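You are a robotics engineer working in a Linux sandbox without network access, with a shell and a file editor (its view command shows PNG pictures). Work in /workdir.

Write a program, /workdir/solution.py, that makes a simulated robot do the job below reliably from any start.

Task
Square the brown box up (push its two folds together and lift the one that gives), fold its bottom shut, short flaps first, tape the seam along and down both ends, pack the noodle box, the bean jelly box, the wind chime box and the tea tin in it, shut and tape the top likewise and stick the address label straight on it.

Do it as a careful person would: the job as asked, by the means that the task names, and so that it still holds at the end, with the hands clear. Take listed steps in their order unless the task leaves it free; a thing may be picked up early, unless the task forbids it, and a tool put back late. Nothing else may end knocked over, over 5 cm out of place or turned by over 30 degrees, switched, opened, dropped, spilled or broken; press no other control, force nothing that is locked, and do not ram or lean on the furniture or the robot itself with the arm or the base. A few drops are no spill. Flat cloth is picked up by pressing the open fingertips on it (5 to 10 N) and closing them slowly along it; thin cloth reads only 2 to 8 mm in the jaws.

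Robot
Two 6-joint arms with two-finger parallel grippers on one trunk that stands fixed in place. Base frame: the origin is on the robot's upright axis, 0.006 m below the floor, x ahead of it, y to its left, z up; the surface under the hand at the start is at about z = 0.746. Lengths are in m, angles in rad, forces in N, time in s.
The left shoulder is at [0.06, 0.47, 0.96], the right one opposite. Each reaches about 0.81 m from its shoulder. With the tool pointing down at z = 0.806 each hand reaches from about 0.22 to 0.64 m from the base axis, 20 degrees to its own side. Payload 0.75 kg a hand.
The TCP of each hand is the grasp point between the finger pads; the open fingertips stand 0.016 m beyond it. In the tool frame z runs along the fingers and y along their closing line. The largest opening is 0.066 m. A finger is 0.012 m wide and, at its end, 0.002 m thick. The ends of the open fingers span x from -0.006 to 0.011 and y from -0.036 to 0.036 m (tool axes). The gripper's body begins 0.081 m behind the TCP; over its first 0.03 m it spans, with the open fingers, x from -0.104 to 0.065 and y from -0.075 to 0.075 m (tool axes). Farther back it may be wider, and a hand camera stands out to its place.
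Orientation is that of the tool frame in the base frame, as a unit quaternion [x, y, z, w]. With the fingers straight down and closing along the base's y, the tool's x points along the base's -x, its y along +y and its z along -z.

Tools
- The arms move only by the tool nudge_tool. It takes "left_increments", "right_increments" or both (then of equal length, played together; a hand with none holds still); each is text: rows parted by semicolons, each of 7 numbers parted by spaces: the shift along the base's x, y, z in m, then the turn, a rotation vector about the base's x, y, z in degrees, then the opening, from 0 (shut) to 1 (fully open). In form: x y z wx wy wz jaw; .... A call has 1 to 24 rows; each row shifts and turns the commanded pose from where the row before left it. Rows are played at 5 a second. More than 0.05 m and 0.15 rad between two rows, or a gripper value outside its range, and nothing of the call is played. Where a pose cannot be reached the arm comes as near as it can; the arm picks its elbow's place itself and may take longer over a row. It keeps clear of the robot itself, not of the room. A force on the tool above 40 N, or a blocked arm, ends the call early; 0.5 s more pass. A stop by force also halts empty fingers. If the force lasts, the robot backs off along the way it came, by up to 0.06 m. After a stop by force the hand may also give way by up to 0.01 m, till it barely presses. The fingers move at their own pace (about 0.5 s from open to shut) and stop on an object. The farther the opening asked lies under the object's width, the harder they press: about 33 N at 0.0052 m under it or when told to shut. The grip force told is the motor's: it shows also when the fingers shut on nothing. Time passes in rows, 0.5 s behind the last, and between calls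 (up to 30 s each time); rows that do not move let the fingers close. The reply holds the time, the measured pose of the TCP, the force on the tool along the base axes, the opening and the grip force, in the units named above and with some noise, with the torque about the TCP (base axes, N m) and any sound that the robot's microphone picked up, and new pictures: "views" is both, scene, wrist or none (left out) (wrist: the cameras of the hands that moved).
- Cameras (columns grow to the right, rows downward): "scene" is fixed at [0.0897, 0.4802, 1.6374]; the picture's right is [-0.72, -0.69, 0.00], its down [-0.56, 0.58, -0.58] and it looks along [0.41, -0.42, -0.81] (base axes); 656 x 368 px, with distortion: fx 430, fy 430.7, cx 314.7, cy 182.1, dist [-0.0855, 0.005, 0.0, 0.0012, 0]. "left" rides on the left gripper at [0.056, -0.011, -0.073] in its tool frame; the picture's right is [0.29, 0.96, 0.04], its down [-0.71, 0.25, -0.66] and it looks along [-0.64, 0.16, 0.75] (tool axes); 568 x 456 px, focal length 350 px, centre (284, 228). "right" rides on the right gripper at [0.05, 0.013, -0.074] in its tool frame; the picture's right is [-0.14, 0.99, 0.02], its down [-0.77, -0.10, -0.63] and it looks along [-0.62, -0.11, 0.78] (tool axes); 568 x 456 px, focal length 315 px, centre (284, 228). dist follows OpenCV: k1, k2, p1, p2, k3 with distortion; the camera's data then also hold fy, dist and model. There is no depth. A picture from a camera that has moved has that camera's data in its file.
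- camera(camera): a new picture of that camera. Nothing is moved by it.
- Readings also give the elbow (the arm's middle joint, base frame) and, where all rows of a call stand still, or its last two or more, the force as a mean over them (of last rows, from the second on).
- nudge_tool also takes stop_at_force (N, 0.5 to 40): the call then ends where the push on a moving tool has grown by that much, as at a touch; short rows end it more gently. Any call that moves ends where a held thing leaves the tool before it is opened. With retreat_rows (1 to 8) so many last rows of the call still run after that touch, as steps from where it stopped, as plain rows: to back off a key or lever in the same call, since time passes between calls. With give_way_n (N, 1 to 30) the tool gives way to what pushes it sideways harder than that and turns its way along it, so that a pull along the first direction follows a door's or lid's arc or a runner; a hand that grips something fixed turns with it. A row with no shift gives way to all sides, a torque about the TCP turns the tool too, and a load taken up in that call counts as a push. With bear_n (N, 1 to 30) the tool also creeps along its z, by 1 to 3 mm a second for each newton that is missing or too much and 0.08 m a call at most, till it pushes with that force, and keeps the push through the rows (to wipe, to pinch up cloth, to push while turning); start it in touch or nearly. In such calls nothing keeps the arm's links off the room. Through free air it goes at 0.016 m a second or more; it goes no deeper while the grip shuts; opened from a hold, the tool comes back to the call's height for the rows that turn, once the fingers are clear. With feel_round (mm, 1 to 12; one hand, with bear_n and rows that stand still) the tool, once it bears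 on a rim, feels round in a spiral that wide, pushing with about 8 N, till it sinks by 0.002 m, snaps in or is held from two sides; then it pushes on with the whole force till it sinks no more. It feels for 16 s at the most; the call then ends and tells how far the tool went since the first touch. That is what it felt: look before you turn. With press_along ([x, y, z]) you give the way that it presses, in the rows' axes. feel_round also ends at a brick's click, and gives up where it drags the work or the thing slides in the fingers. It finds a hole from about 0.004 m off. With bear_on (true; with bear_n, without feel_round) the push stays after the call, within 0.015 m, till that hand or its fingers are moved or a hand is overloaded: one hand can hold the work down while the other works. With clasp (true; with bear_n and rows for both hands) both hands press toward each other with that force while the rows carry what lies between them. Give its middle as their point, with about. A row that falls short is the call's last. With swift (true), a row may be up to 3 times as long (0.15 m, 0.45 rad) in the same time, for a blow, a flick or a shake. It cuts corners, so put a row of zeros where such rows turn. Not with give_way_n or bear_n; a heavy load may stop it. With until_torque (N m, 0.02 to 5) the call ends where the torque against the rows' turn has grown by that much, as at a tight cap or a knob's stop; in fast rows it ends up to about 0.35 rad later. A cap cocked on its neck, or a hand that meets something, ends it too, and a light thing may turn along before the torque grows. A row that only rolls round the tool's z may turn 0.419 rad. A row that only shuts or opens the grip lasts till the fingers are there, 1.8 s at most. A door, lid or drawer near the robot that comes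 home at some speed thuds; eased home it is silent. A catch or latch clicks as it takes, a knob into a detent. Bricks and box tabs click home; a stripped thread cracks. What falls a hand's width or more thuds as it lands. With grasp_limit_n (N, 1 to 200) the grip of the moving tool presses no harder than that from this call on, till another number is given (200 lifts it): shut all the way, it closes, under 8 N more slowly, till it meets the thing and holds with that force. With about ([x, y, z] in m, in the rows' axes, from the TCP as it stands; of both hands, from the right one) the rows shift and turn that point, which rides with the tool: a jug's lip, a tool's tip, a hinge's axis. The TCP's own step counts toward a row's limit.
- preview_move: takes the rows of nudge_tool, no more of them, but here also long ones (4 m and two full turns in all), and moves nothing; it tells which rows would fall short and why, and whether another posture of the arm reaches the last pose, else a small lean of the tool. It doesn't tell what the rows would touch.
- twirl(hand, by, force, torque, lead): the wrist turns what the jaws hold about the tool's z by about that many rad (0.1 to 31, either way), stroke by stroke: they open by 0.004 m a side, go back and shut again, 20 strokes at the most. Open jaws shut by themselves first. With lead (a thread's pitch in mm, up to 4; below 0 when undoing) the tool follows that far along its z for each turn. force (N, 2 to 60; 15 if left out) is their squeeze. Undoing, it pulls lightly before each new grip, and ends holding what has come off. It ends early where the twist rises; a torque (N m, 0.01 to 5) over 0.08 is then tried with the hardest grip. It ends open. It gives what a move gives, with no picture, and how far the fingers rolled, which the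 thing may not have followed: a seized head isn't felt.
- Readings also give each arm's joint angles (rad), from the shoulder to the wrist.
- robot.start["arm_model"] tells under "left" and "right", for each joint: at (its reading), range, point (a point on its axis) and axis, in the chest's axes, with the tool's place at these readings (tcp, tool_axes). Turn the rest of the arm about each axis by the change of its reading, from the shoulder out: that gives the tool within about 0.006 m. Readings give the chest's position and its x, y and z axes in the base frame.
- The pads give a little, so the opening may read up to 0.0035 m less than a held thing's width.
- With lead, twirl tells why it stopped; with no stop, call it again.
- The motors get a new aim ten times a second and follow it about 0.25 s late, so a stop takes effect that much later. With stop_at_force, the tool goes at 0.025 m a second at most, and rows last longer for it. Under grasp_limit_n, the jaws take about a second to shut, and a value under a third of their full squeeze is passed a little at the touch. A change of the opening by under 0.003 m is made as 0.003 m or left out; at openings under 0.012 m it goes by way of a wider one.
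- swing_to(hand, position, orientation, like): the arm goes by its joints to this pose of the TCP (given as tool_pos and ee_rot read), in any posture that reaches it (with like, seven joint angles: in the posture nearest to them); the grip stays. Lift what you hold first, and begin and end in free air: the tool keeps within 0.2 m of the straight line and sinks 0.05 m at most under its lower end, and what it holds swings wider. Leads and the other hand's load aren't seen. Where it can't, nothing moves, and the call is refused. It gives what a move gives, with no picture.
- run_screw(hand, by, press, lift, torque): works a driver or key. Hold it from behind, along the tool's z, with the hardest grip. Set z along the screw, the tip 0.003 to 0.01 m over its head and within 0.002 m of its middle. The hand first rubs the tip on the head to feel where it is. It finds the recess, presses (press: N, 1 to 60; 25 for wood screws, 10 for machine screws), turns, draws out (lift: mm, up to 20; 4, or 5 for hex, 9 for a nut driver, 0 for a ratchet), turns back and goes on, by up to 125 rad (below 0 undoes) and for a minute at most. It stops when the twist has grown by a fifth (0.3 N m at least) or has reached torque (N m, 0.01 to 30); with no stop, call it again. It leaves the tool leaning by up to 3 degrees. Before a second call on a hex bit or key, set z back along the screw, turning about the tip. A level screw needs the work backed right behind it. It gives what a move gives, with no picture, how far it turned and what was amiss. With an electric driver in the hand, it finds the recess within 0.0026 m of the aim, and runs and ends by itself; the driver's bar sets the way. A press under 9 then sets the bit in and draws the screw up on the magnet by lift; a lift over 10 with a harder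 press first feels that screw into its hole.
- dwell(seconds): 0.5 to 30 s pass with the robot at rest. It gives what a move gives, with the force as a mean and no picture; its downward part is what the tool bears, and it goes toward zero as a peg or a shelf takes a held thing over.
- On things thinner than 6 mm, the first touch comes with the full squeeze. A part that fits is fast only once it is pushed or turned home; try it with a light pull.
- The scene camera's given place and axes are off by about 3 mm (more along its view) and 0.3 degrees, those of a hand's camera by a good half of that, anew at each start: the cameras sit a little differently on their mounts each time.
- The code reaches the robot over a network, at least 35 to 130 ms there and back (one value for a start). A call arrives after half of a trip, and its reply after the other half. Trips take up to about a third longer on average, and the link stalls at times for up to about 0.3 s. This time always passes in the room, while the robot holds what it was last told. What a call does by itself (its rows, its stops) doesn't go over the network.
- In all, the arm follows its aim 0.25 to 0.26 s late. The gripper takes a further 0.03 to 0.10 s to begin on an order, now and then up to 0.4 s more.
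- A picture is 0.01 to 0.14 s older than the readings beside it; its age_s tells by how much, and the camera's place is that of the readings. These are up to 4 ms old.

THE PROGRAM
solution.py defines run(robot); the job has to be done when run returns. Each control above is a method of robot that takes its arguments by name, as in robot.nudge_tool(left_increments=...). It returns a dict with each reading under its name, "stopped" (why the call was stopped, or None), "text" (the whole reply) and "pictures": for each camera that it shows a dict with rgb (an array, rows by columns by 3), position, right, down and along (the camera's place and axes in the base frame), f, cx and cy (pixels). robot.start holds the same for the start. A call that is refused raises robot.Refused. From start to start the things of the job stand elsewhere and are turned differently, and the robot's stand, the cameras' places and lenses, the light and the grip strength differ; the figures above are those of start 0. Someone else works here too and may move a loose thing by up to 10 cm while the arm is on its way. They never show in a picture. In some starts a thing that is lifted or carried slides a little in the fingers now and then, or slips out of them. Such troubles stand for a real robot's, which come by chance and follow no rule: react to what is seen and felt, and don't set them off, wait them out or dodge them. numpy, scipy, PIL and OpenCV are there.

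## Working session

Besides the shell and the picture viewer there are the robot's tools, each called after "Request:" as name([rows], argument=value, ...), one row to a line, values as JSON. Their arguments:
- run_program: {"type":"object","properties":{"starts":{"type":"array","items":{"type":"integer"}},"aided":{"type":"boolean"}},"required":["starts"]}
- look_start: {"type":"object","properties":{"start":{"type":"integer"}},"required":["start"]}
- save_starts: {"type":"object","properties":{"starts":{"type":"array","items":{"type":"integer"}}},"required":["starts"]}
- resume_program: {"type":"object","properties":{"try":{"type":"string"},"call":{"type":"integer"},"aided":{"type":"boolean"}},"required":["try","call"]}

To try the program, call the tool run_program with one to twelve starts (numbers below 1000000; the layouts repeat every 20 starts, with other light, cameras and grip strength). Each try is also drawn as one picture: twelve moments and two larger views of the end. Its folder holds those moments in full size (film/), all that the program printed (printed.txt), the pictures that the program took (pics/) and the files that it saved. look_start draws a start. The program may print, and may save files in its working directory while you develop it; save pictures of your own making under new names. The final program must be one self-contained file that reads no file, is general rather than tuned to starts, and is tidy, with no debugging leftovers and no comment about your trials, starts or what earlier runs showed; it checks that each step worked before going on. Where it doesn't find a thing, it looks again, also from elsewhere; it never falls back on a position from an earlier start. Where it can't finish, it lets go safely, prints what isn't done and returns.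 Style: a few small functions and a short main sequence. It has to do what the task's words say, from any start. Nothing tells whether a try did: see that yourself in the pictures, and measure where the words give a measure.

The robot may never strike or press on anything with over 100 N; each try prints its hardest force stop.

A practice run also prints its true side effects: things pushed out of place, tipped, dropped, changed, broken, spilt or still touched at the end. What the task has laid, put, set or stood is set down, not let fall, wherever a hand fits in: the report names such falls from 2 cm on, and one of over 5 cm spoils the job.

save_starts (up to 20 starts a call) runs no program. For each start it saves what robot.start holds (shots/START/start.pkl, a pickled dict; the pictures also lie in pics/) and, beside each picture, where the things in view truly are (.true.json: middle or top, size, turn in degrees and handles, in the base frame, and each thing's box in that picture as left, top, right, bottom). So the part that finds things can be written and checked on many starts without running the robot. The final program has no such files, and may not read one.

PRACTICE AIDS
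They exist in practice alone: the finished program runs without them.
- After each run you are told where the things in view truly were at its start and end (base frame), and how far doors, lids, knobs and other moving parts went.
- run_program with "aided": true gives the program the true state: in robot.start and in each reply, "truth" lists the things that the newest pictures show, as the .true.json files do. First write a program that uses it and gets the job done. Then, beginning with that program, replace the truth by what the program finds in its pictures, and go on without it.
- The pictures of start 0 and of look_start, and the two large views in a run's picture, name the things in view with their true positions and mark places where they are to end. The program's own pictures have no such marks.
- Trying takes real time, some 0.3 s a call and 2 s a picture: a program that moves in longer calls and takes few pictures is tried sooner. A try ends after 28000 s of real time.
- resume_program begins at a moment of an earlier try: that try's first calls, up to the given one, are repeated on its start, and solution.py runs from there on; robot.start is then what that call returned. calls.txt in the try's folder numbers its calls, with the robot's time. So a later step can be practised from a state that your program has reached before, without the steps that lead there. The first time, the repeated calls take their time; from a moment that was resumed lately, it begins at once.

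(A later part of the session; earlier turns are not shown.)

```bash
cd /workdir && wc -l src/*.py && cat src/a_geom.py src/d_things.py src/e_bench.py
```

```text
   179 src/a_geom.py
   381 src/b_arm.py
   272 src/c_view.py
   149 src/d_things.py
   256 src/e_bench.py
   265 src/f_hands.py
   451 src/g_box.py
   179 src/h_tape.py
    86 src/i_label.py
    73 src/j_main.py
  2291 total
"""Makes up a shipping box with two arms, packs it, tapes it shut and labels it.

Poses are 4 x 4 matrices in the robot's base frame. Lengths are in m, joint angles in rad and
all other angles in degrees.
"""
import itertools
import re
from collections import namedtuple
from contextlib import suppress
from functools import cached_property, lru_cache, partial

import cv2
import numpy as np
from scipy.optimize import differential_evolution, least_squares
from scipy.sparse.csgraph import dijkstra
from scipy.spatial.transform import Rotation


class Trouble(Exception):
    """A step did not work."""


class OutOfReach(Trouble):
    """An arm fell short of a pose."""


class Blocked(Trouble):
    """An arm was stopped on its way."""


class Missed(Trouble):
    """A thing was not where the hand went for it, or did not stay in the fingers."""


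# ---------------------------------------------------------------- geometry

X, Y, Z = np.eye(3)
BASE = np.eye(4)
CUBE = np.array(list(itertools.product((-0.5, 0.5), repeat=3)))
DRUM = np.array([(np.cos(a) / 2, np.sin(a) / 2, z) for z in (-0.5, 0.5) for a in np.arange(24) * np.pi / 12])


def vec(*values):
    return np.array(values, float)


def norm(v):
    return float(np.linalg.norm(v))


def unit(v):
    return np.asarray(v, float) / norm(v)


def sin(degrees):
    return np.sin(np.radians(degrees))


def cos(degrees):
    return np.cos(np.radians(degrees))


def wrap(degrees, period=360):
    return (degrees + period / 2) % period - period / 2


def rot(rotation_vector):
    return cv2.Rodrigues(np.asarray(rotation_vector, float))[0]


def rotvec(T):
    return Rotation.from_matrix(T[:3, :3]).as_rotvec()


def pose(p, R=BASE[:3, :3]):
    T = np.eye(4)
    T[:3, :3], T[:3, 3] = R, p
    return T


def shift(*p):
    return pose(np.ravel(p))


def turn(axis, degrees):
    return pose(0, rot(axis * np.radians(degrees)))


def level(x, y, z, yaw):
    """The pose of a thing that lies level."""
    return shift(x, y, z) @ turn(Z, yaw)


def yaw_of(T):
    return float(np.degrees(np.arctan2(T[1, 0], T[0, 0])))


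def inv(T):
    return pose(-T[:3, :3].T @ T[:3, 3], T[:3, :3].T)


def apply(T, points):
    return np.asarray(points, float) @ T[:3, :3].T + T[:3, 3]


def pointing(p, z, y):
    """The pose at p with its z axis along z and its y axis as near to y as can be."""
    z = unit(z)
    x = unit(np.cross(y, z))
    return pose(p, np.column_stack([x, np.cross(z, x), z]))


def blend(A, B, t):
    return pose(A[:3, 3] * (1 - t) + B[:3, 3] * t, rot(rotvec(B @ inv(A)) * t) @ A[:3, :3])


def apart(A, B):
    """Distance and angle (rad) between two poses."""
    return vec(norm(A[:3, 3] - B[:3, 3]), np.arccos(np.clip((np.sum(A[:3, :3] * B[:3, :3]) - 1) / 2, -1, 1)))


def densely(way):
    """The poses of a way, and more between them."""
    return [blend(A, B, t) for A, B in zip(way, way[1:])
            for t in np.linspace(0, 1, int(apart(A, B)[0] / 0.035) + 1, endpoint=False)] + [way[-1]]


class Block(namedtuple("Block", "T size shape", defaults=[CUBE])):
    """A cuboid or a cylinder, centred on its pose."""

    @property
    def corners(self):
        return apply(self.T, self.shape * self.size)

    @property
    def skin(self):
        return skin(self.corners) if len(self.shape) == len(CUBE) else self.corners

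    def moved(self, T):
        return self._replace(T=T @ self.T)

    def gaps(self, points):
        """How far outside each of the points lies."""
        local = np.abs((points - self.T[:3, 3]) @ self.T[:3, :3]).T
        if len(self.shape) > len(CUBE):
            local[0], local[1] = np.hypot(local[0], local[1]), 0
        x, y, z = local - self.size[:, None] / 2
        return (np.sqrt(np.maximum(x, 0) ** 2 + np.maximum(y, 0) ** 2 + np.maximum(z, 0) ** 2)
                + np.minimum(np.maximum(np.maximum(x, y), z), 0))


def span(T, low, high, shape=CUBE):
    """The block between two opposite corners that are given in the frame T."""
    return Block(T @ shift(np.add(low, high) / 2), np.abs(np.subtract(high, low)), shape)


def skin(corners, spacing=0.012):
    """Points all over the faces of a body with eight corners."""
    counts = [int(norm(corners[k] - corners[0]) / spacing) + 2 for k in (4, 2, 1)]
    grid = np.array(list(itertools.product(*(np.linspace(-1, 1, n) for n in counts))))
    grid = grid[np.abs(grid).max(1) > 0.999]
    return np.prod(0.5 + grid[:, None] * CUBE, axis=2) @ corners


def skins(blocks):
    return np.vstack([block.skin for block in blocks])


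def clearances(points, blocks, enough=0.03):
    """The least gap between the points and each block; a gap over `enough` counts as that."""
    middle = points.mean(0, keepdims=True)
    reach = np.sqrt(np.square(points - middle).sum(1).max()) + enough
    return np.array([block.gaps(points).min(initial=enough) if block.gaps(middle) < reach else enough for block in blocks])


def clearance(points, blocks, enough=0.03):
    return clearances(points, blocks, enough).min(initial=enough)


# ---------------------------------------------------------------- the things of the job

BROWN = tinted(36, 13, 0.26, 0.62)
CARD, FLAP = 0.004, 0.0813
SHORT, LONG = [0, 2], [1, 3]  # the walls, counted round the box from the one on its +x side
HALF = (0.115, 0.08, 0.115, 0.08)  # from the box's middle to the inside of each wall
HINGE = (0.0465, 0.0505, 0.0465, 0.0505)  # from the middle of each wall to its flaps
END, SIDE, TOP = HALF[0] + CARD, HALF[1] + CARD, HINGE[1] + CARD  # the outside of the shut box, from its middle
ACROSS = -90  # the yaw at which each hand has one end of the box before it
ASLANT = -37  # the yaw at which the right hand can go all along the seam


class Carton:
    """The brown box. Its x runs along the seams and its z toward the end that is being worked on."""

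    def __init__(self, T, corner=2.0, upper=(0, 0, 0, 0), lower=(0, 0, 0, 0)):
        self.T, self.corner = T, corner  # the corner angle is 90 when the box is square
        self.upper, self.lower = vec(*upper), vec(*lower)  # how far each flap is folded inward

    def wall(self, k):
        """The frame in the middle of a wall's inner face, with x outward."""
        if k in SHORT:
            return self.T @ turn(Z, 90 * k) @ level(HALF[k], 0, 0, self.corner - 90)
        return self.T @ turn(Z, 90 * k) @ shift(HALF[k] * sin(self.corner), -HALF[k] * cos(self.corner), 0)

    def walls(self):
        return [span(self.wall(k), (0, -HALF[k - 1], -HINGE[k]), (CARD, HALF[k - 1], HINGE[k])) for k in range(4)]

    def rim(self, k, end=1):
        return self.wall(k) @ shift(0, 0, end * HINGE[k])

    def hinge(self, k, end=1):
        """The frame in the middle of a flap's crease, with the flap along its z and x out of its outer face."""
        return self.rim(k, end) @ turn(Y, -self.upper[k] if end > 0 else self.lower[k])

    def flaps(self, end):
        return [span(self.hinge(k, end), (0, 0.0027 - HALF[k - 1], 0), (CARD, HALF[k - 1] - 0.0027, end * FLAP))
                for k in range(4)]

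    def blocks(self):
        return self.walls() + self.flaps(1) + self.flaps(-1)

    def holds(self, thing):
        return self.lower.min() > 45 and np.all(np.abs((inv(self.T) @ thing.T)[:2, 3]) < HALF[:2])

    def at(self, T):
        return Carton(T, self.corner, self.upper, self.lower)

    def resting(self, height):
        """The same box, raised or lowered so that it rests on that height."""
        return self.at(shift(0, 0, height - min(block.corners[:, 2].min() for block in self.blocks())) @ self.T)


def lying_carton(x, y, table, yaw, corner):
    return Carton(level(x, y, table + CARD + HALF[1] * sin(corner), yaw) @ turn(X, 90), corner)


BLUE, WINE = tinted(217, 12, 0.3), tinted(-1, 16, 0.27, 0.62)
CREAM = both(tinted(48, 16, 0.11, 0.3), lambda view: ramp(view.lightness, 0.4, 0.55))
GREEN, GOLD, MINT = tinted(103, 20, 0.2), tinted(52, 12, 0.25), tinted(145, 18, 0.15)
RED, ORANGE = tinted(2, 13, 0.62), tinted(35, 11, 0.75)


class Kind:
    """A loose thing. Its frame is on the table; the fingers close along its y."""

    size, yaws = vec(), range(0, 180, 5)
    spins, pitches = (0, 180), (0, 10, -10, 20, -20, 15, 25, 30, -30, 38, 45, 52, 60)  # how the hand may be turned and leant on it
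    force, weight, merged = 12, 1.0, True
    enough = 0.62  # so much of its outline has to agree with the pictures
    leans = 40  # how far it may lean after a fall

    def __init__(self, name, colour, **traits):
        self.__dict__.update(name=name, colour=colour, **traits)

    def bulk(self, size):
        """The room that it takes up."""
        return [Block(shift(0, 0, size[2] / 2), size, CUBE if len(self.yaws) > 1 else DRUM)]

    def body(self, size):
        """The parts whose outline, in its colour, tells exactly where it is."""
        return self.bulk(size)

    @cached_property
    def marks(self):
        """The parts, with their colours, that tell it from other things."""
        return [(self.bulk(self.size)[0], filled(self.colour))]

    def hold(self, size):
        """Where the fingertips take it."""
        return vec(0, 0, size[2] - 0.018)

    def openings(self, size):
        return [min(size[1] + play, OPEN) for play in (0.015, 0.009)]


class Thing(namedtuple("Thing", "kind T size")):
    def blocks(self):
        return [block.moved(self.T) for block in self.kind.bulk(self.size)]

    def body(self):
        return [block.moved(self.T) for block in self.kind.body(self.size)]

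    def moved(self, T):
        return self._replace(T=T @ self.T)

    def changed(self, change):
        """The thing shifted along x and y, turned about x, y and z and grown by so much, with its foot as high as before."""
        T = shift(*change[:2], 0) @ pose(self.T[:3, 3], rot(np.radians(change[2:5])) @ self.T[:3, :3])
        thing = Thing(self.kind, T, self.size + change[5:])
        return thing.moved(shift(0, 0, self.foot() - thing.foot())) if change[2:4].any() else thing

    def foot(self):
        return min(block.corners[:, 2].min() for block in self.blocks())

    def lying(self):
        return self._replace(T=level(*self.T[:3, 3], yaw_of(self.T)))


def patch(width, height, shape=CUBE):
    return Block(shift(0, 0, height), vec(width, width, 0), shape)


NOODLES = Kind("noodle box", BLUE, size=vec(0.17, 0.05, 0.032))
JELLY = Kind("bean jelly box", WINE, size=vec(0.125, 0.044, 0.03))
CHIME = Kind("wind chime box", either(CREAM, white), size=vec(0.055, 0.055, 0.054), spins=(0, 90, 180, 270),
             yaws=range(0, 90, 5), marks=[(patch(0.054, 0.02), filled(CREAM)), (patch(0.024, 0.054), printed)], merged=False,
             body=lambda size: [Block(shift(0, 0, size[2] / 2), size), Block(shift(0, 0, size[2]), size * (1, 1, 0))])
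TIN = Kind("tea tin", either(GREEN, GOLD), size=vec(0.05, 0.05, 0.07), spins=range(0, 360, 30), yaws=(0,), enough=0.45, leans=95,
           marks=[(patch(0.05, 0.015, DRUM), filled(GREEN)), (patch(0.05, 0.066, DRUM), filled(GOLD))])
GOODS = (NOODLES, JELLY, CHIME, TIN)

HANDLE = span(BASE, (-0.1524, -0.0267, 0.0153), (-0.0236, -0.0073, 0.0427))
ROLL = span(BASE, (-0.017, -0.045, 0.005), (0.091, 0.063, 0.054), DRUM)
HUB = span(BASE, (-0.001, -0.029, 0.054), (0.075, 0.047, 0.055), DRUM)
ROLLER = span(BASE, (0.1295, -0.0625, 0.003), (0.1535, -0.0385, 0.055), DRUM)
NOSE = span(BASE, (0.06, -0.055, 0.0), (0.14, -0.015, 0.055))
GUN = Kind("tape gun", either(RED, ORANGE), yaws=range(0, 360, 6), spins=(180, 175, 185, 170, 190), force=200, weight=4.7,
           enough=0.45, marks=[(HUB, RED), (HANDLE, RED)], body=lambda size: [ROLL, HANDLE], openings=lambda size: [0.04],
           bulk=lambda size: [ROLL, ROLLER, NOSE, HANDLE], hold=lambda size: vec(-0.033, -0.017, 0.021))

SHEET = span(BASE, (-0.038, -0.057, 0.075), (0.038, 0.057, 0.0755))
HEADER = span(BASE, (-0.038, 0.037, 0.075), (0.038, 0.057, 0.075))
FEEDER = span(BASE, (-0.06, -0.033, 0), (0.06, 0.085, 0.075))
OVERHANG = span(BASE, (-0.04, -0.059, 0.02), (0.04, 0, 0.076))
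LABEL = Kind("address label", either(white, MINT), yaws=range(0, 360, 6), body=lambda size: [SHEET], enough=0.5,
             marks=[(SHEET, either(white, MINT)), (HEADER, MINT), (FEEDER, filled(dark))], bulk=lambda size: [OVERHANG, FEEDER])


# ---------------------------------------------------------------- looking

CEILING = 0.085  # nothing loose stands higher on the table; the hands travel above it
DEPTH = 0.47  # of the part of the table that is worked on
SWING = 0.165  # the radius that the box needs to be turned round
SPOTS = {"left": [(0.3, 0.17), (0.43, 0.0), (0.35, 0.3), (0.58, 0.3), (0.42, 0.48), (0.25, 0.44)],
         "right": [(0.3, -0.17), (0.43, -0.06), (0.33, -0.33), (0.52, -0.42), (0.25, -0.44)]}


def slight(change):
    return pose(change[:3], rot(change[3:]))


class Bench(Motion):
    """The robot with what it knows of the table and of the things on it."""

    def __init__(self, robot):
        super().__init__(robot)
        self.table = shift(0.3, 0, 0.746)  # a pose on its front edge, with x inward
        self.clutter = np.zeros((1, 3))  # places where the table was not seen to be bare
        self.box, self.things = None, {}
        self.gun_place = None  # where the tape gun was taken from, till it is put back
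        self.gun_home = BASE  # its own place, in the frame of where it lies
        self.scene_camera = Block(camera_pose(robot.start["pictures"]["scene"]), vec(0.12, 0.06, 0.06))
        self.scene_error, self.greys = BASE, {}

    def room(self):
        """The robot's platform, the scene camera, the back of the table and the walls at its ends."""
        return [span(BASE, (-0.4, -0.6, 0), (0.178, 0.6, 0.83)), self.scene_camera, span(self.table, (DEPTH + 0.02, -1, 0), (1, 1, 0.3)),
                span(self.table, (-1, 0.61, 0), (1, 1, 1)), span(self.table, (-1, -1, 0), (1, -0.68, 1))]

    def top(self, height=0.0):
        return span(self.table, (0, -1, -0.3), (1, 1, height))

    def loose(self, but=None):
        return [block for kind, thing in self.things.items() if kind is not but for block in thing.blocks()]

    def carton(self):
        return self.box.blocks() if self.box else []

    @cached_property
    def work_spot(self):
        """The place nearest to the robot where the box can be turned round on the table."""
        def drawback(spot):
            return norm(spot - wanted) - 4 * clearance(vec(*spot, self.table[2, 3])[None], self.things[LABEL].blocks(), SWING)

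        wanted = vec(max(np.interp(self.table[0, 3], (0.285, 0.365), (0.42, 0.47)), self.table[0, 3] + 0.105), -0.025)
        return min((wanted + (x, y) for x in np.arange(0, 0.04, 0.01) for y in np.arange(-0.06, 0.06, 0.01)), key=drawback)

    def headroom(self, T):
        """How far a hand at T has to rise to be above all that is around it, with what it holds."""
        near = [block for block in self.carton() if block.gaps(T[None, :3, 3]) < 0.15]
        return max(max(block.corners[:, 2].max() for block in near + [self.top(CEILING)]) + 0.07 - T[2, 3], 0.04)

    def reach(self, arm, plan):
        """Bring the hand to the first pose of a plan."""
        if plan.cost > 2:
            raise Trouble(f"the {arm.name} hand has no room or no reach")
        arm.opening = arm.opening if arm.cargo else plan.opening
        self.travel(arm, plan.q, self.room() + self.carton() + [self.top(CEILING)])

    def snap(self, arm=None):
        """A picture by a hand's camera or by the scene camera."""
        name = arm.name if arm else "scene"
        self.wait(0.5)
        view = View(self.robot.camera(camera=name)["pictures"][name], self.arms, arm)
        view.correct(self.scene_error)
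        self.greys[name] = (self.greys.get(name, [np.ones((1, 3))]) + [view.table_grey(self.table[2, 3])])[:10]
        view.white = np.median(np.vstack(self.greys[name]), axis=0)
        return view

    def look(self, arm, target, side=0, elevation=55, distance=0.33, roll=0):
        """A picture of a point, taken about so far round from the arm's own direction and so steeply."""
        def way_of(opening, aside, steeper, farther):
            bearing = np.degrees(np.arctan2(*(target - arm.shoulder)[1::-1])) + (side + aside) * arm.sign
            gaze = (turn(Z, bearing) @ turn(Y, elevation + steeper))[:3, 0]
            eye = pointing(target - (distance + farther) * gaze, gaze, np.cross(Z, gaze)) @ turn(Z, roll * arm.sign)
            return [eye @ inv(pointing(arm.camera[:3, 3], (0.005, 0, 0.03) - arm.camera[:3, 3], Y))]

        other = self.other(arm)
        blocks = self.room() + self.carton() + [self.top(CEILING + 0.02)] + other.blocks(other.q)
        self.reach(arm, arm.choose(way_of, blocks, opening=[OPEN], aside=(0, 15, -15, 30, -30), steeper=(0, -8, 8, -16, 20, 32),
                                   farther=(0, 0.04, 0.08)))
        return self.snap(arm)

    def scan(self, side=0):
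        """Pictures of the whole table."""
        views = []
        for arm in self.free_arms():
            views += [self.look(arm, vec(*spot, self.table[2, 3]), side, 62, 0.43) for spot in SPOTS[arm.name]]
            self.park(arm)
        return views + [self.snap()]

    def park(self, arm):
        self.reach(arm, Plan(0, PARKED, None, OPEN, None))

    def calibrate(self, views):
        """Find the flat box, and learn from pictures of it how far off the joints' readings and the cameras are."""
        flat = span(shift(0, 0, self.table[2, 3]), (-0.195, -0.13, 0), (0.195, 0.13, 0.01))
        x, y, yaw = search(views, [(flat, BROWN)], [view.hidden() for view in views], range(-180, 0, 4))[0]
        close = []
        for arm in self.arms:
            for side, elevation, roll in ((45, 55, -30), (0, 45, -90), (0, 52, 0), (-45, 55, 30), (0, 45, 90)):
                close.append(self.look(arm, vec(x, y, flat.T[2, 3]), side, elevation, 0.36, roll))
            self.park(arm)
        close.append(self.snap())

        def blocks_of(values):
            self.scene_error = slight(values[4:10])
            for arm, errors in zip(self.arms, values[10:].reshape(2, 12)):
                arm.offset, arm.mount_error = errors[:6], slight(errors[6:])
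            for view in close:
                view.correct(self.scene_error)
            return lying_carton(*values[:4], 2).blocks()

        per_arm = [0.025, 0.004, 0.004, 0.05, 0.03, 0.04, 0.0015, 0.0015, 0.0025, 0.003, 0.003, 0.003]
        doubt = vec(0.02, 0.02, 0.012, 5, 0.003, 0.003, 0.005, 0.005, 0.005, 0.005, *per_arm * 2)
        result = fit(close, blocks_of, vec(x, y, self.table[2, 3], yaw, *[0] * 30), doubt, BROWN,
                     [view.hidden() for view in close], (70, 40, 20, 8, 4, 2))
        blocks_of(result.values)
        for view in views:
            view.correct(self.scene_error)
        self.box, self.table = lying_carton(*result.values[:4], 2), shift(self.table[0, 3], 0, result.values[2])
        return result

    def find_edge(self, views):
        """Find the table's front edge, before which the floor shows dark."""
        seen = from_above(views, dark, [view.hidden() for view in views], self.table[2, 3])
        darkness = np.nansum(seen - 0.5, 0) / (np.isfinite(seen).sum(0) + 0.5) * (np.abs(MAP[..., 1]) < 0.42)
        yaws, depths = np.arange(-15, 16), np.arange(0, 0.5, MAP_CELL)
        before = np.cumsum([np.histogram(MAP @ turn(Z, yaw)[:3, 0], depths, weights=darkness)[0] for yaw in yaws], axis=1)
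        i, j = np.unravel_index(before.argmax(), before.shape)
        self.table = turn(Z, yaws[i]) @ shift(depths[j + 1], 0, self.table[2, 3])

    def locate(self, kind, views, near=None, ruled_out=()):
        """The likeliest place of a thing in the views, and the share of its outline that agrees with it."""
        allowed = np.all(np.abs(apply(inv(self.table), MAP)[..., :2] - (DEPTH / 2, 0)) < (DEPTH / 2, 0.6), axis=2)
        if near:
            allowed &= np.linalg.norm(MAP[..., :2] - near.T[:2, 3], axis=2) < 0.15
        for thing in ruled_out:
            allowed &= np.linalg.norm(MAP[..., :2] - thing.T[:2, 3], axis=2) > 0.08
        marks = [(block.moved(shift(0, 0, self.table[2, 3])), colour) for block, colour in kind.marks]
        places = search(views, marks, [view.hidden() for view in views], kind.yaws, allowed)
        return max((self.refine(Thing(kind, level(x, y, self.table[2, 3], yaw), kind.size), views) for x, y, yaw in places),
                   key=lambda found: found[1])

    def refine(self, thing, views, size_doubt=0.05, reaches=(16, 10, 5, 3, 2), tilt_doubt=0):
        """The same for a thing that is about as given."""
        kind = thing.kind
        doubt = vec(0.015, 0.015, tilt_doubt, tilt_doubt, 15 * (len(kind.yaws) > 1), *kind.size * size_doubt)
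        result = fit(views, lambda change: thing.changed(change).body(), 0 * doubt, doubt, kind.colour,
                     [view.hidden() for view in views], reaches, kind.merged)
        return thing.changed(result.values), result.share

    def locate_leaning(self, near, views):
        """The same for a thing that has fallen over or onto something."""
        def thing_of(change):
            return near.changed(vec(*change, *0 * near.size))

        limits = vec(0.1, 0.1, near.kind.leans, near.kind.leans, 45)
        rough = rough_fit(views, lambda change: thing_of(change).body(), limits, filled(near.kind.colour), [view.hidden() for view in views])
        return self.refine(thing_of(rough), views, 0.001, (30, 16, 8, 4, 2), 15)

    def examine(self, likely, sides=(-25, 25)):
        """Look closely at where a thing is likely to be, and tell whether it is seen near there."""
        views = [self.look(self.nearest_arm(likely.T), likely.T[:3, 3] + 0.03 * Z, side, 58, 0.3) for side in sides]
        found, share = self.locate(likely.kind, views, likely)
        if share > likely.kind.enough:
            self.things[likely.kind] = found
        return share > likely.kind.enough

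    def find(self, kind):
        """Look for a thing from several sides: first where it was, then wherever else a scan shows it."""
        tried = []
        for side in (0, 20, -20):
            likely = self.locate(kind, self.scan(side), ruled_out=tried)[0] if tried else self.things[kind]
            if any(self.examine(likely, sides) for sides in ((-25, 25), (50, 0), (-50, 10))):
                return self.things[kind]
            tried.append(likely)
        raise Trouble(f"the {kind.name} is not to be found")

    def free_arms(self):
        return [arm for arm in self.arms if not (arm.busy or arm.cargo)]

    def nearest_arm(self, T):
        return min(self.free_arms(), key=lambda arm: norm(T[:3, 3] - arm.shoulder))

    def find_box(self, corner=0.1, flaps=0.1):
        """Look at the box, which is about as expected, from both sides. The arguments tell how unsure its angles are."""
        def box_of(values):
            T = shift(*values[:2], 0) @ pose(old.T[:3, 3]) @ turn(Z, values[2]) @ pose(0, old.T[:3, :3])
            return Carton(T, old.corner + values[3], old.upper + values[4:8], old.lower + values[8:]).resting(self.table[2, 3])

        def blocks_of(values):
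            return box_of(values).blocks()

        old, views, guess = self.box, [], np.zeros(12)
        doubt, colour = vec(0.02, 0.02, 8, corner, *[flaps] * 4, *[3] * 4), either(BROWN, ORANGE)
        for side, elevation, enough in ((0, 45, 0.7), (25, 35, 0.66), (-25, 55, 0.62)):
            views += [self.look(arm, box_of(guess).T[:3, 3], side, elevation, 0.38) for arm in self.free_arms()] + [self.snap()]
            hidden = [view.hidden(self.loose()) for view in views]
            fit_from = partial(fit, views, blocks_of, doubt=doubt, colour=colour, hidden=hidden, reaches=(40, 24, 12, 6, 3, 2))
            results = [fit_from(guess)]
            if side:
                results.append(fit_from(rough_fit(views, blocks_of, doubt * (8, 8, 5, 4, 8, 8, 8, 8, 1, 1, 1, 1), colour, hidden)))
            if best_fit(results).share < 0.85:
                results.append(fit_from(best_fit(results).values))
            if best_fit(results).share > enough:
                self.box = box_of(best_fit(results).values)
                return self.box
        raise Trouble("the box is not as it should be")

    def survey(self):
        """Find the table and everything on it."""
        for arm in self.arms:
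            self.swing(arm, PARKED)
        for side in (0, 20, -20):
            views = self.scan(side)
            if self.calibrate(views).share > 0.7:
                break
        else:
            raise Trouble("the flat box is not to be found")
        self.find_edge(views)
        for kind in (*GOODS, GUN, LABEL):
            self.things[kind], share = self.locate(kind, views)
            if share < kind.enough:
                self.find(kind)
        self.find_clutter(views)

    def look_round(self):
        """See whether any of the things outside the box has been moved."""
        views = self.scan()
        for kind in [kind for kind, thing in self.things.items() if not self.box.holds(thing)]:
            found, share = self.locate(kind, views)
            if share > kind.enough:
                self.things[kind] = found

    def find_clutter(self, views):
        """Note where the table is not seen to be bare: evenly grey, all the way from its front edge or from the box."""
        def bare(view):
            shade = cv2.GaussianBlur(np.log(view.lightness + 0.05), (0, 0), 1.2)
            even = (cv2.morphologyEx(shade, cv2.MORPH_GRADIENT, np.ones((5, 5))) < 0.05) & (view.tint[1] < 0.14)
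            patches = cv2.connectedComponents(cv2.erode(np.uint8(even), np.ones((5, 5))))[1]
            start = view.cover([block.corners for block in surely_table]) > 0
            return np.where(start.any(), np.isin(patches, patches[start]) & (patches > 0), np.nan)

        known, cells = self.loose() + self.carton(), MAP + self.table[2, 3] * Z
        surely_table = [span(self.table, (0.02, y, 0), (0.04, y + 0.1, 0)) for y in np.arange(-0.5, 0.4, 0.1)]
        surely_table += [Block(self.things[kind].T, (kind.size + 0.06) * (1, 1, 0)) for kind in GOODS]
        surely_table.append(Block(self.box.T, vec(0.3, 0, 0.35)))
        seen = from_above(views, bare, [view.hidden(known) for view in views], self.table[2, 3])
        gaps = np.min([block.gaps(np.vstack(cells)) for block in known], axis=0).reshape(seen[0].shape)
        covered = np.uint8((np.nansum(seen - 0.3, 0) <= 0) & (gaps > 0.025))
        self.clutter = cells[cv2.morphologyEx(covered, cv2.MORPH_OPEN, np.ones((13, 13))) > 0][::3]
```

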